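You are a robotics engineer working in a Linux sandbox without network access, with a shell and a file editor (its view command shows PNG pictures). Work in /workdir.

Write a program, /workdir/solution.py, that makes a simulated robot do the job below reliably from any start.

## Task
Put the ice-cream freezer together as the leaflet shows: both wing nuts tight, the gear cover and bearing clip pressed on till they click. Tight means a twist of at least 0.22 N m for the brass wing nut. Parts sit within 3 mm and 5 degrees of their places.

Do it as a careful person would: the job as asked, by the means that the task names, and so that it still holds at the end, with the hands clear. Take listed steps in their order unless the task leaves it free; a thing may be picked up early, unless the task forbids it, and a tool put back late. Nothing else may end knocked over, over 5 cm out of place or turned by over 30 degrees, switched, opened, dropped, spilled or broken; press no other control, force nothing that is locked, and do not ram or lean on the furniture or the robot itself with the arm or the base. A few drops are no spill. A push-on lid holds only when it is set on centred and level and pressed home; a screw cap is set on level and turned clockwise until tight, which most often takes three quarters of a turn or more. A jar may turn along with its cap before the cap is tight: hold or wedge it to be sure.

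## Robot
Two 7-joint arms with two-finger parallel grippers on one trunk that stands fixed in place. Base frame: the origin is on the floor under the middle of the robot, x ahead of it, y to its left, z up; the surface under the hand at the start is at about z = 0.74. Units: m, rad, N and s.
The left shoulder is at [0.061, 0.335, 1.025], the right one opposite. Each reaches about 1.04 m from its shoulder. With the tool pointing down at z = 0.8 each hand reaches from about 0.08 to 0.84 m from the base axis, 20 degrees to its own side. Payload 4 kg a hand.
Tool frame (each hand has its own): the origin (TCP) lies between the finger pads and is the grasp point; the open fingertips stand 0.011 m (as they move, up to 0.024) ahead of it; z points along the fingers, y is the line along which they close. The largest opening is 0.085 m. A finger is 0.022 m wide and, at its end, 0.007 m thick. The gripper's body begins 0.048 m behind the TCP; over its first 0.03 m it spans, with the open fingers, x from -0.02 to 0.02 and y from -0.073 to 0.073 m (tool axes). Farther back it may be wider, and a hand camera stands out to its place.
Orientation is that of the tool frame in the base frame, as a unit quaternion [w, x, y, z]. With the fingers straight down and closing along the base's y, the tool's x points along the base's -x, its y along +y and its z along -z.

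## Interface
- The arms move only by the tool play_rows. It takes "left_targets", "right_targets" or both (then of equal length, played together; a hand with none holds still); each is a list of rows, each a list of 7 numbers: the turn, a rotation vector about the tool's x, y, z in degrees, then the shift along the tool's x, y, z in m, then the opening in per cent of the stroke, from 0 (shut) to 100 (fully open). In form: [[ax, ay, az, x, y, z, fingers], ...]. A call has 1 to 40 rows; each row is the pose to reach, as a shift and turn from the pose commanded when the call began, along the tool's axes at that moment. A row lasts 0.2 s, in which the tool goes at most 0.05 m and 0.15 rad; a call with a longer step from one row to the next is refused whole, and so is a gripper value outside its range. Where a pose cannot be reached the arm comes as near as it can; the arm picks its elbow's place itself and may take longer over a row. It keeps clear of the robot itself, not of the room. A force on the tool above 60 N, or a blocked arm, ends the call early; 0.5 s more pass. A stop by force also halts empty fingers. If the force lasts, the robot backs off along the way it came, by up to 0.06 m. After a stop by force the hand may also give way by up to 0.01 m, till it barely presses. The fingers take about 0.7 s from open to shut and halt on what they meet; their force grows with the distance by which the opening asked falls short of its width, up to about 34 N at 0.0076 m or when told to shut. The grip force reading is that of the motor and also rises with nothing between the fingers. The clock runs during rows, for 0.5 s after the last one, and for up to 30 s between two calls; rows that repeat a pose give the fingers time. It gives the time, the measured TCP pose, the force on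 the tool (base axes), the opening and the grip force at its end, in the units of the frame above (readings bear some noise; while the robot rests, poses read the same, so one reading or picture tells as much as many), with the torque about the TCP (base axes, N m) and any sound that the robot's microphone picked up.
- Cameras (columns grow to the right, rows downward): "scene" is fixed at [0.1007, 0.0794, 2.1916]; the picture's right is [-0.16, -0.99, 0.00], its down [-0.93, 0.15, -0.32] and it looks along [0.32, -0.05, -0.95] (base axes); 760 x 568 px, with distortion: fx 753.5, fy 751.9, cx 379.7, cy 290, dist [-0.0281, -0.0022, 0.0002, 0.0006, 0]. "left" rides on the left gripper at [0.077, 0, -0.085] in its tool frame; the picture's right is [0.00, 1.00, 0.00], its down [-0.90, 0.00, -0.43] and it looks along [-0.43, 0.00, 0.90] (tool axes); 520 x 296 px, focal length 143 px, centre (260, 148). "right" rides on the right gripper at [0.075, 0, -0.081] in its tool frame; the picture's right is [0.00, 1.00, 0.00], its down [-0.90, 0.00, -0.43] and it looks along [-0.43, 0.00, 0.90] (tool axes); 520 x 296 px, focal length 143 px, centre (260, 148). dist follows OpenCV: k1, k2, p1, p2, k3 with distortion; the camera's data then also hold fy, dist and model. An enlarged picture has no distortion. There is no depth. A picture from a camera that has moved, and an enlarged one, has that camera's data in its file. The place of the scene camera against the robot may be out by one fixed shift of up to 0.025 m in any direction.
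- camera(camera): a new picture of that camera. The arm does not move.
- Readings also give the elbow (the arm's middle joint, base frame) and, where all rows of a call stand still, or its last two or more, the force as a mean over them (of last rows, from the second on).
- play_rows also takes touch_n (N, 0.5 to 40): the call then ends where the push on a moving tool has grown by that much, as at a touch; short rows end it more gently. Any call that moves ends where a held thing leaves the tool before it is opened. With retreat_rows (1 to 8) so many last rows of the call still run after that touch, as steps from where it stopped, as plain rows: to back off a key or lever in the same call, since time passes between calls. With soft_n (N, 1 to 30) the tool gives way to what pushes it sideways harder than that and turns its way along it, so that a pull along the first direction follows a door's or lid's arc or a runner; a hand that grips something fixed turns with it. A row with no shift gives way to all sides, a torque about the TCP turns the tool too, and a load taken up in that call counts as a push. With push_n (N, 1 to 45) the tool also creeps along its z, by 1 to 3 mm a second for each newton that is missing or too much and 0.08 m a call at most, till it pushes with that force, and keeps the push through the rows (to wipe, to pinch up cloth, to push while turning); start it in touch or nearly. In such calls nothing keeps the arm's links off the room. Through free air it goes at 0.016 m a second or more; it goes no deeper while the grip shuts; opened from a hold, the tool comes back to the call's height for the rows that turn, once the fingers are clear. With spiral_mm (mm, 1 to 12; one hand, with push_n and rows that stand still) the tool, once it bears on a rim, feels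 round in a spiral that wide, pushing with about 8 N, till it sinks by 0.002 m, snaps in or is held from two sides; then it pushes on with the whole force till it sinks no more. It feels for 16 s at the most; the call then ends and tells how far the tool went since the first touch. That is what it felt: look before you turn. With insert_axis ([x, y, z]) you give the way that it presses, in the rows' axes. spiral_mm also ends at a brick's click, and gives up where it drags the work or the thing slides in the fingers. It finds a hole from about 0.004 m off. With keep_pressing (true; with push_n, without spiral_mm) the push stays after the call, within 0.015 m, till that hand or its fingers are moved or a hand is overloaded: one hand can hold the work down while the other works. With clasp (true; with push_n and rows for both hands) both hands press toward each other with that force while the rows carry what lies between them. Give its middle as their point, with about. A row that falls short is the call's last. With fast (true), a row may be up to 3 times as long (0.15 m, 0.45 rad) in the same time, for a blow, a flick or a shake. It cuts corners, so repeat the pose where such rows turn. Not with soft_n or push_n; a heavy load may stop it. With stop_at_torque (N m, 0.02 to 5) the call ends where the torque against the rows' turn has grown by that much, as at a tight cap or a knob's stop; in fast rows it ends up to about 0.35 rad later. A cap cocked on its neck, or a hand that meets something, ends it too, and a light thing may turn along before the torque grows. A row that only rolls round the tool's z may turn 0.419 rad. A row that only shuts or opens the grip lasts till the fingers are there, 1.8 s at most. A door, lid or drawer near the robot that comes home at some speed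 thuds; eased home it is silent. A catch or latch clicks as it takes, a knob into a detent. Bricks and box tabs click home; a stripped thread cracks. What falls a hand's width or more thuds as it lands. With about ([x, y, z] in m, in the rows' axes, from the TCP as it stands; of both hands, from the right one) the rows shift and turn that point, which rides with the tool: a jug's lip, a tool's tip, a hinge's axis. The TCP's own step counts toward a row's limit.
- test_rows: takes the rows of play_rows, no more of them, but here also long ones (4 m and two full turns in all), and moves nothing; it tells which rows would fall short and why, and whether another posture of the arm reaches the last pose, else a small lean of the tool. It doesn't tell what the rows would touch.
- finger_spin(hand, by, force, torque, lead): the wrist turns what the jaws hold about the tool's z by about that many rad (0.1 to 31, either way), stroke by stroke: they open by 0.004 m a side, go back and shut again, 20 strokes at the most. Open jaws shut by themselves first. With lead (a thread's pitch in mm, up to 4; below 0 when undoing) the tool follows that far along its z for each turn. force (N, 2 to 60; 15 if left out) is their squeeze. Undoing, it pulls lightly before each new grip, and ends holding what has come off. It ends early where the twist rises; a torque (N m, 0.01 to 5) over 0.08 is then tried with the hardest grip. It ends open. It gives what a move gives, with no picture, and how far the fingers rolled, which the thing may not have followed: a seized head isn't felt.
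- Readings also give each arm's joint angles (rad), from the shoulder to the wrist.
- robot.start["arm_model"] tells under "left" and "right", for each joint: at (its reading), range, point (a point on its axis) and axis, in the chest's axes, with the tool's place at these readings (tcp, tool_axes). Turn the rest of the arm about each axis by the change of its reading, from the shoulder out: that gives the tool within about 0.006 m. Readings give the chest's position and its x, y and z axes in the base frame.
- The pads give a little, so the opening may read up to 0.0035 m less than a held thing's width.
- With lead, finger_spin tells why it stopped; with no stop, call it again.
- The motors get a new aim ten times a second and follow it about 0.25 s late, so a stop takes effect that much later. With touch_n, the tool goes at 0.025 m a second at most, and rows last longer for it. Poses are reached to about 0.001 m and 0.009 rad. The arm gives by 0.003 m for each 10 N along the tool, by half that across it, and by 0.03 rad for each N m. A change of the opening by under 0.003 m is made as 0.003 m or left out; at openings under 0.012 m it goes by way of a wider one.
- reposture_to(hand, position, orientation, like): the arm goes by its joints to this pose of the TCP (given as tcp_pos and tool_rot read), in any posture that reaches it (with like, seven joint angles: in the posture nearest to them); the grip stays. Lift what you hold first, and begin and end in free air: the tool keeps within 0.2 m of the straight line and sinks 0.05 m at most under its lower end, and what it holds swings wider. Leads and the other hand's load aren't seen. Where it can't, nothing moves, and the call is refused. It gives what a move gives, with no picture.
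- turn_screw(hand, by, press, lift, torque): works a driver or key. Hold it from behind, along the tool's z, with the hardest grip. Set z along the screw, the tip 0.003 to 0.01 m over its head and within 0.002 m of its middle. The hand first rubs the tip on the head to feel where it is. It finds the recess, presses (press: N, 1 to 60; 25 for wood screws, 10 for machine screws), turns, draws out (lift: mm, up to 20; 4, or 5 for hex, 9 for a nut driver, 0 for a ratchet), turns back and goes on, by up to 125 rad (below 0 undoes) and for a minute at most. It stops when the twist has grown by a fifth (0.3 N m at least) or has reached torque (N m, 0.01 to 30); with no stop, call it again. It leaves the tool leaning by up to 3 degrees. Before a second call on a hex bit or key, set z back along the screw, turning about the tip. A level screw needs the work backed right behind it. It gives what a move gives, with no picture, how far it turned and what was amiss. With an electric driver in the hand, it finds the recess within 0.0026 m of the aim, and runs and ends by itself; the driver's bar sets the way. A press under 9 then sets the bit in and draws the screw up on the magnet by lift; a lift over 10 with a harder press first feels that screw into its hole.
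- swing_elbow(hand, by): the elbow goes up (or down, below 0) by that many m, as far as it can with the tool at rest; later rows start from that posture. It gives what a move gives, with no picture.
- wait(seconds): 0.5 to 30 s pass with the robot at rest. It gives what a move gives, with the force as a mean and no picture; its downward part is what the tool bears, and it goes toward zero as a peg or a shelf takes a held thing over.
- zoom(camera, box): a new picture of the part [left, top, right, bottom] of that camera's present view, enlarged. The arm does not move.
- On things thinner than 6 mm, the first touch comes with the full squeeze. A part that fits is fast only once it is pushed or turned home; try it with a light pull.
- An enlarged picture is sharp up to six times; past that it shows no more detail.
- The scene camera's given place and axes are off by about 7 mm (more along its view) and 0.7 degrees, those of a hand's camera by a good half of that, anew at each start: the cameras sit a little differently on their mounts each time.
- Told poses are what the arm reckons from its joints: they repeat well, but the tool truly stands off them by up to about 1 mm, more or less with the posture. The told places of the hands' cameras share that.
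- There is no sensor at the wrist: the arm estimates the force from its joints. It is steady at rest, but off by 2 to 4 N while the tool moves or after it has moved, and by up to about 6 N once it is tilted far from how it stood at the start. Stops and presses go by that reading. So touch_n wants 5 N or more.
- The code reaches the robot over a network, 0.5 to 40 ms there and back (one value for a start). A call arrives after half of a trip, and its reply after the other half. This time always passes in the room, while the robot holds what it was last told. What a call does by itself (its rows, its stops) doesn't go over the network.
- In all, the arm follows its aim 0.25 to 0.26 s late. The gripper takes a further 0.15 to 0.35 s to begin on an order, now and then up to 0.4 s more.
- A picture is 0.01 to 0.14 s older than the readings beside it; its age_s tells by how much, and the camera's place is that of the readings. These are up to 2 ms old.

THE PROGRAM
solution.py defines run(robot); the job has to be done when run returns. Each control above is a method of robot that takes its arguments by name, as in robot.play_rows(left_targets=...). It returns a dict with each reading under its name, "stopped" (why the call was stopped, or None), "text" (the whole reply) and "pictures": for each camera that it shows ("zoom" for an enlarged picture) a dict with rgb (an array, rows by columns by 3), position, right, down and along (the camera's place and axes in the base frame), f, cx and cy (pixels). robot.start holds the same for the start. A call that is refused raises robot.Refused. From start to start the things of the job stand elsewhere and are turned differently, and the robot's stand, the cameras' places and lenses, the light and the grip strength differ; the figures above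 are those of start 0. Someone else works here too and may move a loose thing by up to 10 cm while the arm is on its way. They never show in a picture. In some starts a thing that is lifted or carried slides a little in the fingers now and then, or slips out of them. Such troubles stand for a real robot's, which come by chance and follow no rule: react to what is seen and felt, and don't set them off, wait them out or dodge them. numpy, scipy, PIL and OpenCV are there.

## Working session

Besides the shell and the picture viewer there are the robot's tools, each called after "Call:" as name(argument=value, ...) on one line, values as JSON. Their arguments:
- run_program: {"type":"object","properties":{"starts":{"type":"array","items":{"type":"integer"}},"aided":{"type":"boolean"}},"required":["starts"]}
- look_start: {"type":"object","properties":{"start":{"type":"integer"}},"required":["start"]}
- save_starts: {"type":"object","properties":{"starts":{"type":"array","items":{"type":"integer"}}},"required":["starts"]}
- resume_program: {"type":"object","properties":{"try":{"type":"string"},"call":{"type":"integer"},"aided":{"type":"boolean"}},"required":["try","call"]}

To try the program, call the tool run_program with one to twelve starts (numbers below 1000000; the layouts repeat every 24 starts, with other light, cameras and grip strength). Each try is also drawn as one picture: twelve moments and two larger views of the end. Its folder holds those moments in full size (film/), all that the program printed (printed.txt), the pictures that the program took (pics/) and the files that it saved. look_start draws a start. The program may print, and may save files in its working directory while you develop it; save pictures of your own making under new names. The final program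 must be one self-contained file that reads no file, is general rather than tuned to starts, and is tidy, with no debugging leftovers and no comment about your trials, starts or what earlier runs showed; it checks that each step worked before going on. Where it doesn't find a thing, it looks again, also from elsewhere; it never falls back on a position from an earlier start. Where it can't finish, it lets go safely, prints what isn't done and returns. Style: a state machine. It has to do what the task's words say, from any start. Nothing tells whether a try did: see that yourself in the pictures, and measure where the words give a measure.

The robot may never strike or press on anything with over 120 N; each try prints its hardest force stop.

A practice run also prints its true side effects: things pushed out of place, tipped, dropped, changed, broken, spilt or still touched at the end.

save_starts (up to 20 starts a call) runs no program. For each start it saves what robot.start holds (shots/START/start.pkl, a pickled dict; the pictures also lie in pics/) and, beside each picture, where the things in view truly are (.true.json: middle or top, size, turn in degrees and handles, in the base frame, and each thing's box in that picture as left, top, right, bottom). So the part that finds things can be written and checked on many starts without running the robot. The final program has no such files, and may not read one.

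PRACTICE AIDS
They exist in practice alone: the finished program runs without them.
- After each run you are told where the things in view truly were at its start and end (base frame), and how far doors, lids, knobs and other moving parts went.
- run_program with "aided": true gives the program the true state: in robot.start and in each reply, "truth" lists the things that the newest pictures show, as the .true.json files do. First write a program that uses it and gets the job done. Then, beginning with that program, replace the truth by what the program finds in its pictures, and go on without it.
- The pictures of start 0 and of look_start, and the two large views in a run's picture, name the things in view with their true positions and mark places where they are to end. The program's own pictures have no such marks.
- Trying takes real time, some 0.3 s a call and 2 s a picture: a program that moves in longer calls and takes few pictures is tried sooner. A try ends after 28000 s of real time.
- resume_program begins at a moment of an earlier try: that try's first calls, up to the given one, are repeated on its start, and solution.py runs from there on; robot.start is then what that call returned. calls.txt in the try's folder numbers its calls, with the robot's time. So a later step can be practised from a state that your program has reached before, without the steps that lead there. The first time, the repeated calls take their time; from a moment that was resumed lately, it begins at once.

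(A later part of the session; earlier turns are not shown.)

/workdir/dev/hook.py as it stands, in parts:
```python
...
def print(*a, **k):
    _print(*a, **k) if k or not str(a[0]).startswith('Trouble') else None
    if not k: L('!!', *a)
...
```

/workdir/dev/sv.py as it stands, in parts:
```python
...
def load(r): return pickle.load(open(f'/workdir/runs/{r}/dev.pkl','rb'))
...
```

```bash
cd /workdir; cat dev/sum.sh; cat dev/lg.py; cat dev/trace.py; cat dev/sv.py; cat dev/ed.py; dev/sum.sh 017 2>&1 | cut -c1-200 | head -120
```

```text
#!/bin/bash
# sum.sh RUN : troubles and slides of each start
for d in /workdir/runs/$1_start*; do echo "--- ${d##*/}"; grep -h "!!\|SLIDE\|SUNK.*False\|Traceback\|Error" $d/log.txt | grep -v "put together" | sed 's/ cpu.*//; s/Trouble: //; s/^\[ *\([0-9]*\) *[0-9.]*\] */\1 /' | cut -c1-130 | awk '{k=$0; sub(/^[0-9]+ /,"",k); if(k!=p)print; p=k}'; done
"""lg.py RUN first_call last_call [filter regex] [width] : compact log; repeated touches are left out"""
import sys,re,glob
r,a,b=sys.argv[1],int(sys.argv[2]),int(sys.argv[3]); pat=sys.argv[4] if len(sys.argv)>4 else '.'
last=None
for l in open(glob.glob(f'/workdir/runs/{r}/log.txt')[0]):
    m=re.match(r'\[\s*(\d+)\s+([\d.]+)\]\s*(.*)',l)
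    if not m: continue
    if not a<=int(m[1])<=b or not re.search(pat,m[3]): continue
    t=m[3]
    t=re.sub(r''',? ?\{?['"]stopped in row.*''','',t)
    t=re.sub(r'stopped in row (\d+) \(\w+ hand\): ','',t).replace('the force on the tool changed by as much as was asked','TOUCH')
    t=re.sub(r'; the commanded pose[^{]*','',t); t=re.sub(r"\{'touch_n': [\d.]+\} ",'t ',t); t=re.sub(r",? ?'insert_axis': \[.*?\]",'',t)
    t=re.sub(r'(?<![\d.])-?0\.0(?!\d)','0',t).replace("'",'').replace(' 0 0)',')').replace('the left tool went since the first touch','went').replace('the right tool went since the first touch','went')
    t=re.sub(r' e\((\S+ \S+ [^ )]+)[^)]*\)',r' e(\1)',t)
    z=re.search(r't \(\S+ \S+ (\S+)',t); z=float(z[1].rstrip(')')) if z and 'TOUCH' in t else None
    if z is not None and last is not None and abs(z-last)<0.5: continue
    last=z
    print(m[1],t[:int(sys.argv[5]) if len(sys.argv)>5 else 220])
"""trace.py RUN name : changes of the true pose of things with that name"""
import pickle,sys,numpy as np
D=pickle.load(open(f'/workdir/runs/{sys.argv[1]}/dev.pkl','rb')); seen=[]
for i,v in enumerate(D['views']):
    for t in v['truth']:
        if sys.argv[2] in t['name']:
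            x=np.r_[np.array(t['centre'])*1000,t['yaw'],t['tilt']]
            if not any(np.abs(x-y).max()<3 for y in seen[-3:]): seen.append(x); print(i,v['call'],v['state'],x.round())
"""sv.py RUN [view ids] cols scale | RUN f[fit ids] : show views, or fits with model overlay"""
import sys,pickle,numpy as np,cv2
sys.path.insert(0,'/workdir/dev')
from sol import *
from mont import mont
KINDS={k.name:k for k in globals().values() if isinstance(k,Kind)}
def load(r): return pickle.load(open(f'/workdir/runs/{r}/dev.pkl','rb'))
class A:
    def __init__(s,m,w): s.mount=m; s.width=w
def mkview(d,mounts=None):
    return View(d,A((mounts or {}).get(d['side'],d['mount']),d['width']),d['tool'])
def mkthing(name,T,rest=None,done=False):
    t=Thing(KINDS[name],T); t.rest=t.rest if rest is None else rest; t.done=done; return t
def bright(im): return (255*(im/255.)**0.7).astype(np.uint8)
def overlay(v,things,others=(),im=None,col=(255,0,255)):
    im=bright(v.rgb) if im is None else im
    for t in things:
        P,T=t.shape.edges(apply(inv(t.pose),v.camera[:3,3])); W=apply(t.pose,P); ok=v.shows(W,[o for o in others if o is not t])
        for p in v.project(W[ok]): cv2.circle(im,tuple(np.round(p*16).astype(int)),9,col,-1,cv2.LINE_AA,4)
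    return im
if __name__=='__main__':
    ims=[];tags=[];a=sys.argv[1:]; cols=3; sc=1.0
    while a:
        if a[0][0]=='-': cols,sc=int(a[0][1:].split('x')[0]),float(a[0].split('x')[1]); a=a[1:]; continue
        D=load(a[0]); q=a[1]; a=a[2:]
        if q[0]=='f':
            for i in eval(q[1:]):
                F=D['fits'][i]
                for k in F['views']:
                    ims.append(overlay(mkview(D['views'][k],F['mounts']),[mkthing(F['kind'],F['after'],F['rest'])],[mkthing(*o) for o in F['others']])); tags.append(f'f{i} v{k}')
        else:
            for k in eval(q): ims.append(bright(D['views'][k]['rgb'])); tags.append(f"v{k} {D['views'][k]['state']}")
    mont(ims,cols,'/workdir/pics/m.png',sc,tags)
def sub(f,a,b):
    f='/workdir/'+f; s=open(f).read(); assert s.count(a)==1,(f,s.count(a),a); open(f,'w').write(s.replace(a,b))
def between(f,a,b,new):
    f='/workdir/'+f; s=open(f).read(); i=s.index(a); j=s.index(b,i+1) if b else len(s); open(f,'w').write(s[:i]+new+s[j:])
J='src/g_job.py'; P='src/b_parts.py'; V='src/c_vision.py'; A='src/d_arm.py'; S='src/e_search.py'; L='src/f_plan.py'; G='src/a_geometry.py'
--- 017_start72
611 !! the wing nut is not on its stud
673 !! the wing nut was not found
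1094 !! Not done: wing nut, crown gear, crank, gear cover, bearing clip
1094 !! left 5 t 1841.2
--- 017_start74
141 SUNK scraper False 75.1 off (0.5 -0.8)
148 SLIDE scraper (0.2 -0.2 -0.6 -0.7 1.1 -0.8) true (-0 -1 -0) tilt 1
315 !! the right arm was stopped: stopped in row 7 (right hand): the arm was blocked; the commanded pose is now the measured one
318 SLIDE gear frame (-6.1 -1.6 0.1 -10.2 -6.8 1.1) true (-2 -1 -32) tilt 12
368 !! the right arm was stopped: stopped in row 7 (right hand): the arm was blocked; the commanded pose is now the measured one
872 SUNK crown gear False 14.3 off (0.3 -0.2)
879 SLIDE crown gear (0.3 0.0 3.1 -2.2 1.2 -0.0) true (1 -0 1) tilt 0
910 !! the crank has slipped out of the fingers
958 SLIDE crank (-3.2 1.6 -6.9 0.1 -8.5 0.2) true (-41 69 -198) tilt 90
1068 !! left 0 t 1697.0
--- 017_start76
331 SUNK gear frame False 4.1 off (0.3 -0.8)
340 SLIDE gear frame (0.5 0.7 0.5 1.1 1.6 0.0) true (0 -0 -4) tilt 2
671 !! the crown gear has slipped out of the fingers
902 !! left 0 t 1301.3
--- 017_start78
324 SUNK gear frame False 20.5 off (-0.6 -1.0)
821 !! left 0 t 1207.9
--- 017_start79
660 !! the crank is not where it was
709 SLIDE crank (-1.7 1.4 -1.5 -0.1 -1.9 0.6) true (-48 60 -198) tilt 90
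821 !! left 0 t 1229.4
--- 017_start80
50 !! the cream cylinder is not where it was
216 !! the scraper is not in its place
247 !! there is no way to take the scraper
298 SUNK scraper False 74.0 off (-0.2 -0.2)
305 SLIDE scraper (0.0 0.1 0.3 -0.5 0.5 -0.7) true (-0 -1 1) tilt 1
942 !! left 0 t 1446.2
--- 017_start83
180 !! the lid is not where it was
521 !! the wing nut is not in its place
574 !! the wing nut is not on its stud
773 !! the tub is not where it was
775 !! the right arm could not reach its goal
777 !! the wing nut has slipped out of the fingers
808 !! the tub was not found again
959 !! Not done: wing nut, crown gear, crank, gear cover, bearing clip
959 !! left 5 t 1506.3
--- 017_start84
170 SLIDE scraper (0.4 0.3 -0.6 -0.3 0.2 -2.2) true (1 2 -1) tilt 1
307 !! the right arm could not reach its goal
311 SLIDE gear frame (-1.2 -0.7 -0.2 -2.9 -1.7 0.5) true (0 -1 -9) tilt 3
357 !! the gear frame has slipped out of the fingers
577 !! the wing nut has slipped out of the fingers
799 !! the wing nut is not on its stud
861 !! the wing nut was not found
1222 !! Not done: wing nut, crown gear, crank, gear cover, bearing clip
1222 !! left 5 t 1991.4
--- 017_start85
161 SLIDE scraper (-0.1 -1.4 -1.9 0.5 3.4 0.5) true (0 -0 -3) tilt 3
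216 !! the spacer is not where it was
344 SUNK gear frame False 18.9 off (1.9 0.4)
353 SLIDE gear frame (-3.6 -1.2 -0.4 -7.6 -2.8 0.1) true (-0 0 -19) tilt 9
363 SUNK gear frame False 11.3 off (3.6 -2.5)
372 SLIDE gear frame (-3.7 -2.2 -2.6 -10.2 -4.8 -2.2) true (1 -1 -30) tilt 11
758 SLIDE crank (-0.6 0.3 0.1 2.6 3.9 0.4) true (70 -25 -198) tilt 85
870 !! the bearing clip does not click home
1032 !! left 0 t 1518.2
--- 017_start86
325 SLIDE bearing clip (0.1 -0.1 -3.0 0.0 0.2 -0.1) true (-0 1 -3) tilt 2
716 SLIDE crank (0.1 0.2 -7.7 0.3 2.6 -0.4) true (75 -22 -198) tilt 83
823 !! the bearing clip does not click home
990 !! left 0 t 1398.2
--- 017_start87
319 SUNK gear frame False 4.3 off (0.8 0.3)
686 SLIDE crank (-0.2 0.4 1.0 0.1 -1.8 0.5) true (-64 38 -199) tilt 90
703 !! the gear cover is not where it was
830 !! left 0 t 1247.0
--- 017_start89
63 SLIDE cream cylinder (-1.3 -0.8 1.0 -0.4 0.7 0.1) true (1 1 -1) tilt 1
68 SUNK cream cylinder False 6.4 off (0.8 -0.2)
105 SLIDE dasher (0.2 -0.4 2.0 0.0 0.2 4.9) true (0 2 -3) tilt 1
114 SUNK dasher False 3.0 off (-0.2 -0.3)
121 SLIDE dasher (-0.8 0.5 -0.3 0.3 -0.3 0.7) true (0 1 -4) tilt 0
287 !! the spacer has slipped out of the fingers
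400 SUNK gear frame False 4.0 off (-0.1 -0.8)
409 SLIDE gear frame (0.5 0.7 0.3 1.2 1.7 0.2) true (0 -0 -3) tilt 2
424 SUNK gear frame False 4.0 off (-0.0 -1.0)
446 SUNK gear frame False 3.7 off (1.0 0.4)
446 !! the gear frame does not go in
449 SLIDE gear frame (-1.4 -1.1 0.4 -2.7 -2.7 -0.3) true (0 -1 -9) tilt 4
515 SUNK gear frame False 4.2 off (0.6 -0.7)
524 SLIDE gear frame (-0.6 0.5 0.6 -0.7 1.0 0.5) true (-0 0 -3) tilt 1
707 SLIDE wing nut (-0.8 0.3 -8.0 -0.2 0.1 1.0) true (2 2 -7) tilt 1
894 !! the crank has slipped out of the fingers
1052 !! the bearing clip does not click home
1294 !! left 0 t 1868.7
```

```bash
cd /workdir; python3 dev/lg.py 017_start72 520 615 . 190 | tail -90
```

```text
529 l 1r t (689.8 119.6 938.6 65.2 0.3 0) e(-0.1 0.6 -0.4) F(1 -0 0) Tz0.11 w56.3 J92,-71,1239  
530 l 2r  (689.8 119.7 938.5 65.2 0.3 0) e(0 0.1 -0.1) F(1 -0 0) Tz0.13 w38.3 J92,-71,1239  
531 l 9r  (690.4 119.6 938.0 -129.3 -0.2 0.2) e(0.6 -0.1 0.2) F(2 -1 -0) Tz0.13 w38.9 J93,97,1228  
532 l 2r  (690.4 119.6 938.1 -128.8 -0.2 0.2) e(0 0 0.1) F(0 1 -2) Tz0.00 w56.0 J92,97,1228  
533 FIT#151 wing nut [136] share 0.81 d(0.2 0.4 -0.2 0 0 -3.7) (690.3 119.0 903.2 -68.1) TRUE (689 118 904) yaw -68 tilt 0
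534 l 9r  (689.3 119.0 937.3 72.0 0.2 -0.1) e(-1.1 -0.6 -0.8) F(2 0 -1) Tz-0.14 w55.6 J93,-76,1236  
535 l 1r t (690.6 119.4 939.2 71.8 0.1 0.3) e(0.3 0.4 1.0) F(1 1 -1) Tz-0.18 w55.6 J94,-77,1232  
536 l 2r  (690.8 119.9 938.7 71.8 0.1 0.3) e(0.2 0.5 -0.5) F(0 -0 -1) Tz-0.05 w38.0 J94,-77,1232  
537 l 9r  (691.4 121.0 938.0 -129.1 0.1 -0.2) e(0.6 1.1 0) F(1 -0 -0) Tz0.13 w38.0 J92,99,1233  
538 l 2r  (690.8 120.0 938.1 -129.1 0.1 -0.2) e(-0.6 -1.0 0.1) F(1 0 -1) Tz0.11 w56.0 J92,99,1233  
539 FIT#152 wing nut [137] share 0.81 d(0.1 -0.2 0.1 0 0 -3.0) (690.1 118.8 902.6 -67.1) TRUE (689 118 903) yaw 113 tilt 0
540 l 9r  (690.8 119.6 938.4 72.9 0 0.2) e(0 -0.4 0.3) F(1 -1 1) Tz0.09 w56.0 J93,-78,1233  
541 l 1r t (690.3 118.8 937.1 72.8 -0.1 0.1) e(0.2 0 -0.5) F(1 -1 0) Tz0.10 w56.0 J93,-78,1233  
542 l 2r  (690.3 118.9 937.1 72.8 -0.1 0.1) e(0 0.1 0) F(1 -1 0) Tz0.11 w38.0 J93,-78,1233  
543 l 9r  (690.4 119.2 936.8 -129.0 0.1 0) e(0.1 0.3 0.4) F(2 1 0) Tz0.28 w38.9 J91,99,1238  
544 l 2r  (690.4 119.2 936.9 -129.0 0.1 0) e(0 0 0.1) F(1 0 -1) Tz0.26 w56.3 J91,99,1238  
545 FIT#153 wing nut [138] share 0.81 d(0 -0.1 0 0 0 -3.9) (690.0 118.8 902.0 -67.8) TRUE (689 118 903) yaw -68 tilt 0
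546 l 9r  (689.9 119.1 936.0 72.2 0.1 -0.1) e(-0.5 -0.1 -0.9) F(2 2 -2) Tz0.12 w56.3 J91,-78,1241  
547 l 1r t (689.7 118.9 937.4 72.0 0.1 -0.1) e(-0.3 0.1 0.4) F(1 1 -2) Tz0.01 w56.3 J92,-78,1241  
548 l 2r  (689.8 118.9 937.4 72.0 0.1 -0.1) e(0.1 0 0) F(1 1 -2) Tz0.02 w38.3 J92,-78,1241  
549 l 9r  (690.2 119.7 936.8 -128.9 0.3 -0.3) e(0.4 0.8 0.1) F(1 -0 -1) Tz-0.11 w36.0 J93,97,1227  
550 l 2r  (690.1 118.3 936.9 -129.0 0.3 -0.3) e(-0.1 -1.4 0.1) F(1 -1 -0) Tz-0.14 w56.3 J93,97,1227  
551 FIT#154 wing nut [139] share 0.81 d(0 0.4 0 0 0 170.0) (690.4 118.9 901.4 106.1) TRUE (689 118 902) yaw 106 tilt 0
552 l 9r  (690.3 118.6 936.4 66.2 -0.2 0) e(0.2 0.3 -0.5) F(2 1 -1) Tz-0.02 w56.3 J93,-71,1235  
553 l 1r t (690.1 118.7 936.4 66.0 -0.1 -0.1) e(-0.3 -0.2 0) F(1 1 -1) Tz-0.03 w56.3 J93,-71,1234  
554 l 2r  (690.0 118.7 936.8 66.0 -0.1 -0.1) e(-0.1 0 0.4) F(2 -0 -1) Tz-0.05 w38.3 J93,-71,1235  
555 l 9r  (690.3 118.9 936.2 -128.7 0.2 -0.2) e(0.3 0.2 0.1) F(2 -0 -0) Tz0.00 w39.2 J91,99,1237  
556 l 2r  (690.3 118.9 936.3 -129.2 0.3 0) e(0 0 0.1) F(-0 1 -0) Tz-0.01 w56.0 J91,100,1237  
557 FIT#155 wing nut [140] share 0.81 d(-0.1 -0.1 -0.1 0 0 177.1) (690.2 119.0 900.7 113.5) TRUE (690 118 901) yaw -67 tilt 0
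558 l 9r  (690.1 118.7 936.2 73.9) e(-0.2 -0.2 -0.1) F(2 -2 -0) Tz0.17 w56.0 J92,-79,1237  
559 l 1r t (690.7 119.2 935.6 73.2) e(0.5 0.2 -0.1) F(1 0 -0) Tz0.19 w56.0 J92,-79,1237  
560 l 2r  (690.7 119.2 935.1 73.2) e(0 0 -0.5) F(1 0 -1) Tz0.18 w38.0 J92,-79,1237  
561 l 19r {stop_at_torque: 0.45} (689.9 119.8 934.9 -71.6 0.1 -0.4) e(-0.8 0.6 0.3) F(-0 -1 -1) Tz0.09 w38.0 J89,59,1252  
562 l 2r  (690.6 119.1 934.6 -71.9 0.2 0.1) e(0.7 -0.7 -0.3) F(1 -0 0) Tz0.06 w56.0 J89,60,1254  
563 FIT#156 wing nut [141] share 0.82 d(-1.2 0.4 -0.6 0 0 -8.3) (689.1 119.5 899.7 -14.9) TRUE (690 118 901) yaw 165 tilt 0
564 l 1r  (690.3 119.0 934.6 -54.8 0.3 0) e(-0.3 -0.1 0) F(1 -1 -1) Tz0.15 w56.0 J91,47,1244  
565 l 1r t (689.4 120.4 935.0 -54.8 -0.2 0.2) e(0.3 0.9 0.3) F(2 0 -1) Tz0.07 w56.0 J90,47,1248  
566 l 2r  (689.2 119.7 934.9 -54.8 -0.3 0.2) e(-0.2 -0.7 -0.1) F(0 -1 -1) Tz-0.09 w38.0 J89,47,1249  
567 l 10r {stop_at_torque: 0.45} (690.1 119.6 935.0 -128.9 0 0.5) e(0.9 -0.1 0.4) F(4 -2 -1) Tz0.12 w38.3 J88,118,1257  
568 l 2r  (689.0 119.8 935.4 -129.1 0 0.1) e(-1.1 0.2 0.4) F(2 0 -2) Tz0.00 w56.3 J88,118,1256  
569 FIT#157 wing nut [142] share 0.81 d(0.8 0.8 0.8 0 0 -4.9) (690.1 119.1 900.2 -68.8) TRUE (689 118 901) yaw 111 tilt 0
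570 l 9r  (688.9 119.7 934.5 71.4 0.4 -0.3) e(-0.1 -0.1 -0.9) F(2 -0 -0) Tz0.21 w56.3 J93,-74,1230  
571 l 1r t (690.1 119.9 935.6 70.9 -0.3 0) e(0 0.8 0.4) F(1 0 -2) Tz0.13 w56.3 J94,-74,1227  
572 l 2r  (690.0 119.9 935.7 70.9 -0.3 0) e(-0.1 0 0.1) F(1 0 -2) Tz0.14 w38.3 J94,-74,1227  
573 l 19r {stop_at_torque: 0.45} (689.5 118.9 934.5 -74.0 0.3 -0.1) e(-0.5 -1.0 -0.7) F(-1 -1 -1) Tz0.13 w38.9 J91,66,1244  
574 l 2r  (690.7 119.0 934.8 -73.9 0.4 -0.2) e(1.2 0.1 0.3) F(0 -1 -2) Tz0.07 w56.9 J91,66,1243  
575 FIT#158 wing nut [143] share 0.81 d(-1.1 0.2 -0.3 0 0 -4.3) (689.1 119.5 899.5 -13.3) TRUE (689 118 900) yaw -13 tilt 0
576 l 1r  (690.8 119.4 934.6 -53.2 0.3 -0.2) e(0.1 0.4 -0.2) F(1 -1 -0) Tz0.03 w56.9 J93,48,1234  
577 l 1r t (688.3 119.3 935.3 -53.4 -0.2 0.1) e(-0.8 -0.2 0.8) F(1 -1 -1) Tz-0.02 w56.9 J91,48,1240  
578 l 2r  (688.2 119.5 934.4 -53.4 -0.2 0.1) e(-0.1 0.2 -0.9) F(0 -1 -0) Tz0.03 w37.6 J91,49,1240  
579 l 10r {stop_at_torque: 0.45} (689.5 119.3 934.6 -129.2 0.4 0.3) e(1.3 -0.2 0.5) F(3 0 -2) Tz0.22 w37.6 J89,121,1252  
580 l 2r  (688.6 119.8 934.8 -129.2 0.4 0.5) e(-0.9 0.5 0.2) F(1 -0 -2) Tz0.08 w56.9 J88,121,1253  
581 FIT#159 wing nut [144] share 0.81 d(0.8 0.7 0.4 0 0 170.1) (690.1 119.0 899.6 105.9) TRUE (689 118 900) yaw -74 tilt 0
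582 l 9r  (688.3 118.5 934.3 66.3 -0.3 -0.2) e(-0.3 -1.3 -0.5) F(1 -1 -1) Tz0.19 w56.9 J95,-67,1218  
583 l 1r t (690.1 119.4 935.2 65.8 0.2 -0.1) e(0 0.4 0.5) F(1 -1 -0) Tz0.05 w56.9 J96,-67,1217  
584 l 2r  (690.6 120.3 935.3 65.8 0.2 -0.1) e(0.5 0.9 0.1) F(1 -1 -0) Tz0.10 w37.6 J96,-67,1217  
585 l 19r {stop_at_torque: 0.45} (690.1 120.3 933.9 -79.3 -0.2 0) e(-0.5 0 -0.9) F(0 -0 -1) Tz0.05 w38.0 J91,74,1240  
586 l 2r  (690.8 120.0 934.0 -79.3 -0.2 0) e(0.7 -0.3 0.1) F(1 -0 -0) Tz0.12 w56.0 J92,74,1239  
587 FIT#160 wing nut [145] share 0.83 d(-1.0 0.2 0 0 0 168.7) (689.1 119.5 899.2 154.4) TRUE (689 118 900) yaw 154 tilt 0
588 l 1r  (690.5 120.1 934.1 -65.5 -0.2 -0.1) e(-0.3 0.1 0.1) F(2 -1 -1) Tz0.08 w56.0 J92,61,1234  
589 l 1r t (689.1 119.3 933.7 -65.6 0.4 0.2) e(0 -0.2 -0.5) F(1 -1 -1) Tz0.07 w56.0 J93,61,1234  
590 l 2r  (689.2 119.6 934.0 -65.6 0.2 0) e(0.1 0.3 0.3) F(1 -0 -0) Tz0.14 w38.0 J92,61,1234  
591 l 8r {stop_at_torque: 0.45} (689.6 118.7 934.0 -129.2 0.2 0.2) e(0.4 -0.9 0.2) F(2 -1 -1) Tz0.19 w38.3 J90,122,1246  
592 l 2r  (688.8 119.3 934.2 -129.1 0.1 -0.3) e(-0.8 0.6 0.2) F(1 -0 -1) Tz0.18 w56.3 J91,122,1243  
593 FIT#161 wing nut [146] share 0.82 d(0.8 0.5 0 0 0 -5.8) (690.0 119.0 899.0 -70.0) TRUE (689 118 899) yaw 110 tilt 0
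594 l 9r  (689.0 119.2 934.3 69.9) e(0.2 -0.1 0.1) F(-0 -1 -2) Tz0.16 w56.3 J97,-70,1210  
595 l 1r t (690.0 119.0 934.1 70.0 -0.2 0) e(0 0 0.1) F(1 -1 -1) Tz0.14 w56.3 J97,-70,1209  
596 l 2r  (690.0 119.0 934.1 70.0 -0.2 0) e(0 0 0) F(1 -1 -1) Tz0.14 w38.3 J97,-70,1209  
597 l 19r {stop_at_torque: 0.45} (689.7 118.7 933.3 -75.0 0.1 -0.2) e(-0.3 -0.3 -0.3) F(-1 -1 1) Tz0.33 w38.9 J93,70,1232  
598 l 2r  (690.0 119.4 933.2 -74.9 0.2 -0.1) e(0.3 0.7 -0.1) F(0 -0 1) Tz0.32 w56.9 J93,70,1232  
599 FIT#162 wing nut [147] share 0.83 d(-0.9 0.2 -0.5 0 0 -5.7) (689.1 119.4 898.0 -15.7) TRUE (689 118 899) yaw -15 tilt 0
600 l 1r  (690.3 118.9 933.4 -55.7 0.2 -0.1) e(0.3 -0.5 0.2) F(2 0 -1) Tz0.04 w56.9 J94,52,1226  
601 l 1r t (689.5 119.2 933.4 -55.8 0.1 -0.1) e(0.4 -0.2 0.4) F(1 -0 -0) Tz-0.04 w56.9 J94,53,1227  
602 l 2r  (689.0 119.6 932.9 -55.8 0.1 -0.1) e(-0.5 0.4 -0.5) F(0 1 -1) Tz0.02 w37.6 J94,53,1228  
603 l 10r {stop_at_torque: 0.45} (689.9 119.6 933.6 -128.8 0.3 0.4) e(0.9 0 1.0) F(2 -2 0) Tz0.25 w39.6 J90,124,1242  
604 l 2r  (689.0 119.7 932.4 -129.1 0.4 0.3) e(-0.9 0.1 -1.2) F(2 -1 -0) Tz0.05 w56.9 J90,124,1242  
605 FIT#163 wing nut [148] share 0.82 d(0.8 0.6 0.5 0 0 -14.2) (689.9 118.9 898.3 -78.0) TRUE (690 118 899) yaw -78 tilt 0
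606 l 9r  (688.6 119.6 932.1 62.1 -0.2 -0.1) e(-0.4 -0.1 -0.3) F(1 -1 -1) Tz0.08 w56.9 J97,-61,1208  
607 l 1r t (689.7 118.9 934.0 61.8 0.2 -0.1) e(-0.2 0 0.7) F(3 -0 -1) Tz0.14 w56.9 J98,-62,1208  
608 l 2r  (689.9 119.1 934.1 61.8 0.2 -0.1) e(0.2 0.2 0.1) F(2 0 -1) Tz0.16 w37.6 J98,-62,1208  
609 l 19r {stop_at_torque: 0.45} (689.8 113.7 935.1 -83.1 -0.5 0.1) e(-0.1 -5.4 1.5) F(1 -8 0) Tz0.24 w38.3 J93,79,1231  
610 l 2r  (689.7 113.8 935.0 -83.1 -0.6 0) e(-0.1 0.1 -0.1) F(2 -2 0) Tz0.19 w56.0 J93,79,1231  
611 FIT#164 wing nut [149] share 0.27 d(0.7 0.4 0.6 0 0 107.8) (690.8 119.1 898.5 89.7) TRUE (653 140 899) yaw -62 tilt 0
611 !! Trouble: the wing nut is not on its stud
611 == recover wing nut
612 l 2r  (689.7 113.7 935.0 -83.1 -0.6 0) e(0 -0.1 0) F(2 -2 0) Tz0.18 w56.0 J93,79,1231  
613 l 7r  (690.6 117.3 1024.7 -83.2 -1.3 2.1) e(0.9 3.6 -1.3) F(0 -2 -2) Tz-0.08 w56.0 J103,74,1251  
614 l reposture_to {position: [0.4, 0.45, 1.08], orientation: [0, 1.0, 0, 0], like: [-0.33, 0.15, 0, 1.55, 0, 1.4, 0.33]} (399.6 449.8 1079.8 -0.2 0 0.1)  F(2 -0 -1) Tz0.08 w56.0 J80,20,1443  
614 == survey wing nut
615 l 5r  (485.0 387.6 1100.6 0.2 -0.1 0.1) e(1.0 -0.1 0.6) F(0 0 -1) Tz0.13 w85.1 J86,7,1430  
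```

```bash
cd /workdir; cat > dev/nutsum.py <<'E'
"""nutsum.py RUN : torque steps of tighten and the tub's true motion during nut work"""
import sys,re,glob,pickle,numpy as np
for d in sorted(glob.glob(f'/workdir/runs/{sys.argv[1]}_start*')):
    print('---',d.split('/')[-1])
    st='';row=[];
    for l in open(d+'/log.txt'):
        m=re.match(r'\[\s*(\d+)\s+([\d.]+)\]\s*(.*)',l)
        if not m: continue
        t=m[3]
        if t.startswith('=='):
            if row: print(' '.join(row))
            st=t.split()[1]; row=[m[1]+' T:'] if st=='tighten' else []
        elif st=='tighten':
            z=re.search(r'Tz(\S+) w(\S+)',t)
            if z: row.append(f"{float(z[1])*100:.0f}"+('' if 26<float(z[2])<34 else 'o'))
    D=pickle.load(open(d+'/dev.pkl','rb')); last=None; out=[]
    for v in D['views']:
        for t in v['truth']:
            if 'tub' in t['name']:
                x=np.r_[np.array(t['centre'][:2])*1000,t['yaw']]
                if last is not None and np.abs(x-last).max()>1.5 and v['state'] in('run_down','tighten','check'): out.append(f"{v['call']}{v['state'][0]}{(x-last).round().astype(int).tolist()}")
                if last is None or np.abs(x-last).max()>1.5: last=x
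    print('   tub:',' '.join(out))
E
python3 dev/nutsum.py 017 | cut -c1-220; python3 dev/nutsum.py 016 | cut -c1-220
```

```text
--- 017_start72
460 T: -22o -25o -15 -15 -21 -8 -3 -4 -15 -4 7 23 31 -21o
   tub: 329c[2, 1, -1] 460r[-2, 0, -2] 611r[-7, 13, 17]
--- 017_start74
680 T: 2o -1o -7 9 6 7 16 0 -1 14 30 44 62 18o
830 T: -4o -11o -13 -13 2 -11 0 5 0 5 34 -11o
   tub: 
--- 017_start76
485 T: -7o -6o -9 -3 3 4 0 2 7 10 37 5o
640 T: -4o 0o 0 -13 -10 4 -6 14 -1 16 32 1o
   tub: 485r[-1, 0, -2]
--- 017_start78
478 T: -5o -17o -17 -16 -23 -3 -1 -17 -10 6 -7o 41o -3o
639 T: 11o -6o -6 -3 -10 0 7 10 1 16 2o 25 7o 56 -5o
   tub: 442r[1, 2, -1]
--- 017_start79
453 T: -17o -22o -7 -24 -2 -6 -5 -20 -7 0 19 -36o
601 T: 1o 2o 2 5 -5 9 11 9 -2 33 50 2o
   tub: 466t[-1, -1, -2]
--- 017_start80
608 T: 1o 18o 9 7 13 6 -6 -14 -3 16 19 34 41 41 57 2o
766 T: -7o -3o 0 -4 11 -4 -5 3 5 20 -10 54 -6o
   tub: 
--- 017_start83
497 T: 14o -6o -5 0 4 -10 -2 -9 10 3 5 13 3 10 57o -5o
561 T: 26o 14o 15 18 13 14 25 20 15 29 67o 19o
741 T: 8o 3o 3 4 1 1 2 4 4 25 51o 6o
   tub: 514t[-1, 0, -3] 574t[5, 2, -6]
--- 017_start84
546 T: -4o -6o -7 -12 -3 3 -8 6 8 -3 77 11o
731 T: 8o 4o 6 7 -13 4 -2 -9 -5 74o 1o -4o -10o -10 15 14 89o 8o 4o 14o 14 -8 7 7 5 13 10 6 16 1 7 7 12 -6 5 14 15 4 6 2 -1o 6o 7o -3 80 93 70 71 0o 14 1 11 17 27 6o 8o 10 1 8 1 8 7 -4 -13o
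   tub: 559t[0, 1, -2] 743t[-2, 0, -3] 751t[-4, 1, -2] 799t[-25, 14, -15]
--- 017_start85
529 T: -10o -8o -8 -4 -2 7 -3 -9 -7 -7 35o -12o
684 T: 12o 14o 13 16 10 8 4 4 10 17 26 27 22 21 23 20 56o -3o
   tub: 392c[-2, 0, -1]
--- 017_start86
494 T: 16o 7o 7 0 -6 -8 3 0 4 19 58 12o
648 T: 13o -7o -5 16 -2 5 11 1 18 35 51 59 0o
   tub: 
--- 017_start87
466 T: -3o -4o 0 0 11 19 12 4 12 5 14o 3 9 5 78o 11o
618 T: 15o 7o 6 8 7 11 15 14 10 26 50 4o
   tub: 483t[-1, -1, -2]
--- 017_start89
669 T: 2o 1o 4 -3 1 7 5 0 -4 8 -2 5 71o 4o
831 T: -29o -17o -25 -30 -13 -29 -32 -32 -26 -16 10 -32o
   tub: 537c[-1, -1, -2]
--- 016_start20
461 T: 8o 6o 6 8 6 3 14 15 6 8 55 8o
608 T: -9o -18o -16 -17 -16 -19 -24 -22 -11 14 33 -3o
   tub: 
--- 016_start5
453 T: 2o 2o 2 -2 -5 -5 -2 -3 -2 8 28 52 9o
602 T: -6o -7o -7 -11 -9 -8 0 -8 -8 7 25 32 -4o
   tub: 
--- 016_start51
447 T: 6o 10o 11 17 18 14 14 10 12 6 43 48 7 5 62o 10o
633 T: 13o 3o 5 1 -4 1 8 2 7 24 34 18 29 58 7o
   tub: 585r[0, 0, -2]
--- 016_start57
488 T: 3o -6o -5 14 19 3 9 0 17 22 52 57 11o
642 T: -27o -32o -32 -27 -18 -23 -21 -17 -20 2 22 -8o -11o -13o -15 -7 -26 -24 -3 -7 -1 -11 42o -21o
   tub: 
```

```bash
cd /workdir; ls runs/017_start76 runs/017_start76/film | head -40; cat runs/017_start76/printed.txt | cut -c1-1500; ls runs/017_start76/pics | wc -l; du -sh runs; df -h . | tail -1
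```

```text
runs/017_start76:
calls.txt
dev.pkl
film
film.png
log.txt
pics
printed.txt
solution.py

runs/017_start76/film:
00_0s.png
01_36s.png
02_103s.png
03_144s.png
04_219s.png
05_305s.png
06_428s.png
07_600s.png
08_824s.png
09_969s.png
10_1134s.png
11_1301s.png
The freezer is put together.
left 0 t 1301.3
480
5.1G	runs
/dev/vda        252G  6.6G   75G   9% /
```

```bash
cd /workdir; python3 dev/lg.py 017_start76 462 500 . 200 | tail -48
```

```text
462 r 1r  (592.9 -36.3 934.2 -3.7 0.1 -0.3) e(0.2 -0.5 0) F(0 -2 0) Tz0.04 w56.5 J91,-60,1236  
463 r 1r t (591.8 -35.6 934.3 -4.2 -0.2 0.2) e(-0.5 0.5 0) F(-0 -1 0) Tz0.05 w56.5 J90,-61,1238  
464 r 2r  (591.8 -35.8 934.4 -4.2 -0.2 0.2) e(0 -0.2 0.1) F(-0 -0 0) Tz0.05 w38.4 J90,-61,1238  
465 r 10r {stop_at_torque: 0.45} (592.8 -35.9 934.2 -80.7 0.2 0.1) e(1.0 -0.1 0.1) F(1 -1 0) Tz-0.07 w39.3 J85,-132,1267  
466 r 2r  (592.8 -35.9 934.2 -80.7 0.2 0.1) e(0 0 0) F(1 -1 0) Tz-0.07 w56.1 J85,-132,1267  
467 FIT#138 wing nut [124] share 0.84 d(0.5 0.3 0.3 0 0 178.3) (592.9 -36.1 899.4 162.6) TRUE (593 -37 900) yaw -18 tilt 0
468 r 9r  (592.4 -36.4 933.9 122.7 -0.3 0) e(-0.4 -0.5 -0.3) F(0) Tz0.05 w56.1 J99,61,1189  
469 r 1r t (592.9 -35.7 934.9 122.5 0.1 -0.2) e(0 0.4 0.5) F(-0 1 0) Tz0.03 w56.1 J99,61,1191  
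470 r 2r  (592.9 -35.7 934.9 122.5 0.1 -0.2) e(0 0 0) F(-0 1 0) Tz0.02 w38.0 J99,61,1191  
471 r 19r {stop_at_torque: 0.45} (592.6 -36.5 933.5 -22.7 -0.2 -0.2) e(-0.3 -0.8 -0.9) F(-1 -2 1) Tz-0.09 w38.4 J90,-79,1241  
472 r 2r  (592.2 -35.6 934.4 -22.7 -0.2 -0.1) e(-0.4 0.9 0.9) F(0 -1 0) Tz-0.08 w56.5 J90,-79,1241  
473 FIT#139 wing nut [125] share 0.86 d(-0.7 0.1 0.2 0 0 -5.6) (592.3 -36.5 899.1 36.7) TRUE (593 -37 899) yaw -144 tilt 0
474 r 1r  (592.3 -35.6 934.0 -3.0 -0.2 -0.1) e(0.1 0 -0.4) F(1 -0 2) Tz-0.06 w56.5 J92,-61,1228  
475 r 1r t (592.7 -36.9 934.0 -3.6 0.2 0.2) e(0.4 -0.4 -0.1) F(1 -0 1) Tz-0.11 w56.5 J92,-61,1227  
476 r 2r  (592.7 -36.9 934.0 -3.6 0.2 0.2) e(0 0 0) F(1 -0 1) Tz-0.13 w38.4 J92,-61,1227  
477 r 10r {stop_at_torque: 0.45} (592.9 -36.7 933.9 -80.7 0.3 0) e(0.2 0.2 0.2) F(-0 -2 0) Tz-0.10 w38.9 J87,-134,1255  
478 r 2r  (592.9 -36.7 933.9 -80.7 0.3 0) e(0 0 0) F(-0 -1 0) Tz-0.11 w55.6 J87,-134,1255  
479 FIT#140 wing nut [126] share 0.86 d(0.4 0.4 0.3 0 0 177.5) (592.9 -36.2 899.1 161.9) TRUE (593 -37 899) yaw 162 tilt 0
480 r 9r  (592.7 -37.3 934.2 121.7 -0.1 -0.1) e(-0.2 -0.6 0.3) F(0 0 -0) Tz-0.03 w55.6 J100,60,1183  
481 r 1r t (592.7 -35.3 934.3 122.0 -0.2 0) e(-0.2 0.9 0.1) F(-0 0 -1) Tz-0.03 w55.6 J100,60,1183  
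482 r 2r  (592.8 -35.0 933.3 122.0 -0.2 0) e(0.1 0.3 -1.0) F(-0 1 -1) Tz-0.01 w37.6 J100,60,1183  
483 r 19r {stop_at_torque: 0.45} (593.3 -35.4 933.8 -23.4 0.3 -0.2) e(0.5 -0.4 1.0) F(-0 -0 -0) Tz-0.03 w46.0 J92,-80,1229  
484 r 2r  (593.0 -35.2 933.0 -23.3 0.3 -0.2) e(-0.3 0.2 -0.8) F(0) Tz-0.02 w56.5 J92,-80,1229  
485 FIT#141 wing nut [127] share 0.84 d(-2.5 2.1 0.2 0 0 53.9) (589.6 -36.3 898.9 95.5) TRUE (590 -37 899) yaw 95 tilt 0
485 == tighten wing nut
486 r 5r  (592.6 -35.5 933.5 80.6 0.2 0) e(-0.4 -0.3 0.5) F(0 1 1) Tz-0.07 w56.5 J98,19,1192  
487 r 2r t (589.7 -35.9 934.5 80.3 0.1 -0.1) e(0.1 0.4 -0.3) F(1 0 -0) Tz-0.06 w56.5 J98,19,1194  
488 r 2r  (590.1 -36.1 935.0 80.3 -0.1 0.2) e(0.4 -0.2 0.5) F(0 -0 1) Tz-0.09 w28.3 J98,19,1194  
489 r 2r  (589.8 -36.0 934.1 60.5 -0.1 0.2) e(-0.3 0.1 -0.9) F(0 -0 1) Tz-0.03 w28.3 J98,-1,1196  
490 r 1r  (589.8 -36.0 934.2 58.4 -0.1 0.2) e(0 0 0.1) F(1 0 1) Tz0.03 w28.3 J97,-3,1198  
491 r 1r  (589.8 -35.9 934.1 56.3 -0.1 0.2) e(0 0.1 -0.1) F(1 -0 -0) Tz0.04 w28.3 J97,-5,1199  
492 r 1r  (589.8 -35.9 934.2 54.4 -0.1 0.2) e(0 0 0.1) F(1 -1 1) Tz0.00 w28.3 J97,-7,1200  
493 r 1r  (589.8 -35.9 934.2 52.6 -0.1 0.2) e(0 0 0) F(2 -0 2) Tz0.02 w28.3 J97,-8,1201  
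494 r 1r  (589.9 -35.9 934.1 50.3 -0.1 0.2) e(0.1 0 -0.1) F(1 -1 0) Tz0.07 w28.3 J96,-11,1202  
495 r 1r  (590.2 -35.9 934.1 48.7 -0.1 0.2) e(0.3 0 0) F(3 -0 0) Tz0.10 w28.8 J96,-12,1203  
496 r 1r  (589.5 -36.3 934.3 47.3 -0.2 0.2) e(-0.7 -0.4 0.2) F(2 -1 -1) Tz0.37 w27.3 J96,-14,1204  
497 r 2r  (589.6 -36.4 934.3 46.2 -0.2 0.2) e(0.1 -0.1 0) F(1 -2 -1) Tz0.05 w56.5 J96,-15,1204  
498 FIT#142 wing nut [128] share 0.82 d(-0.9 0.7 -0.7 0 0 -2.6) (588.9 -37.2 898.2 92.9) TRUE (589 -37 899) yaw 92 tilt 0
498 == check wing nut
499 r 4r  (589.8 -36.3 976.6 46.3 -0.2 0.2) e(0.2 0.1 0.6) F(0 -1 0) Tz0.00 w60.5 J101,-12,1220  
```

```bash
cd /workdir; cat > dev/turns.py <<'E'
import sys,re,glob,numpy as np
for r in sys.argv[1:]:
  for d in sorted(glob.glob(f'/workdir/runs/{r}_start*')):
    st='';out=[];cur=None;last=None;sw=0;h=None
    for l in open(d+'/log.txt'):
        m=re.match(r'\[\s*(\d+)\s+([\d.]+)\]\s*(.*)',l)
        if not m: continue
        t=m[3]
        if t.startswith('=='):
            new=t.split()[1]
            if new=='run_down' and st=='release': cur=dict(tot=0,z0=None,n=0); last=None; out.append(cur)
            st=new
        elif st in('run_down','tighten') and cur is not None:
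            p=re.match(r'[lr] (\d+)r.*?\((\S+) (\S+) (\S+) ([^ )]+).*? w(\S+)',t)
            if p:
                hh=float(p[5]); w=float(p[6])
                if h is not None and w<50 and prevw<50: sw+=(h-hh)%360 if abs((h-hh+180)%360-180)>1.5 else 0
                h=hh; prevw=w
            f=re.search(r'wing nut.*?\) \((\S+) (\S+) (\S+) ([^ )]+).*TRUE \(\S+ \S+ (\S+)\) yaw (\S+)',t)
            if f:
                y=float(f[6])
                if last is None: cur['z0']=(float(f[3]),float(f[5])); cur['y0']=y
                else:
                    dd=(last-y)%180; exp=max(sw-25,0); dd+=180*round((exp-dd-20)/180); cur['tot']+=dd; cur.setdefault('d',[]).append(int(dd))
                cur['z1']=(float(f[3]),float(f[5])); last=y; sw=0
    print(d.split('/')[-1],[(round(c['tot']),c['z0'],c['z1'],c['d'][-3:]) for c in out if c.get('d')])
E
python3 dev/turns.py 016 017; grep -l crack runs/01*/log.txt
```

```text
016_start20 [(2189, (906.2, 906.0), (898.0, 899.0), [71, 1, 2]), (2364, (905.7, 906.0), (898.7, 899.0), [44, 180, 1])]
016_start5 [(2365, (905.7, 906.0), (898.6, 899.0), [64, 180, 1]), (2363, (905.6, 906.0), (898.0, 899.0), [49, 184, 5])]
016_start51 [(2195, (906.0, 906.0), (898.5, 899.0), [69, 0, 12]), (2188, (905.9, 906.0), (898.7, 899.0), [114, -2, 10])]
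016_start57 [(2188, (906.1, 906.0), (898.9, 899.0), [53, 57, 4]), (2373, (906.0, 906.0), (898.9, 899.0), [179, 3, 9])]
017_start72 [(2191, (905.9, 906.0), (898.0, 899.0), [56, 62, 7]), (2348, (905.8, 906.0), (898.5, 899.0), [125, 63, 164])]
017_start74 [(2367, (905.7, 906.0), (898.4, 899.0), [64, 180, 4]), (2365, (905.7, 906.0), (898.3, 899.0), [41, 180, 1])]
017_start76 [(2186, (906.2, 906.0), (898.2, 899.0), [54, 67, 3]), (2365, (905.7, 906.0), (897.9, 899.0), [1, 189, 3])]
017_start78 [(2193, (906.0, 906.0), (898.1, 899.0), [49, 75, 8]), (2372, (905.8, 906.0), (898.4, 899.0), [56, 180, 8])]
017_start79 [(2190, (905.9, 906.0), (898.4, 899.0), [69, 1, 2]), (2186, (905.9, 906.0), (898.2, 899.0), [48, 63, 4])]
017_start80 [(2189, (906.1, 906.0), (898.7, 899.0), [56, 64, 10]), (2190, (906.0, 906.0), (898.6, 899.0), [56, 68, 5])]
017_start83 [(2210, (905.6, 906.0), (897.7, 899.0), [0, 0, 9]), (2194, (905.5, 906.0), (897.7, 899.0), [70, 0, 9])]
017_start84 [(2288, (906.1, 906.0), (898.4, 898.0), [106, 61, 1]), (2180, (906.2, 906.0), (900.9, 899.0), [3, 0, 15])]
017_start85 [(2372, (905.6, 906.0), (898.6, 899.0), [66, 179, 7]), (2374, (905.7, 906.0), (898.1, 899.0), [4, 179, 19])]
017_start86 [(2184, (906.4, 906.0), (898.0, 899.0), [53, 71, 1]), (2189, (905.4, 906.0), (898.2, 899.0), [63, 44, 5])]
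017_start87 [(2197, (905.9, 906.0), (898.2, 899.0), [51, 61, 14]), (2364, (905.7, 906.0), (898.1, 899.0), [42, 181, 0])]
017_start89 [(2193, (905.8, 906.0), (898.2, 899.0), [58, 57, 10]), (2365, (905.2, 906.0), (897.0, 899.0), [51, 180, 3])]
```

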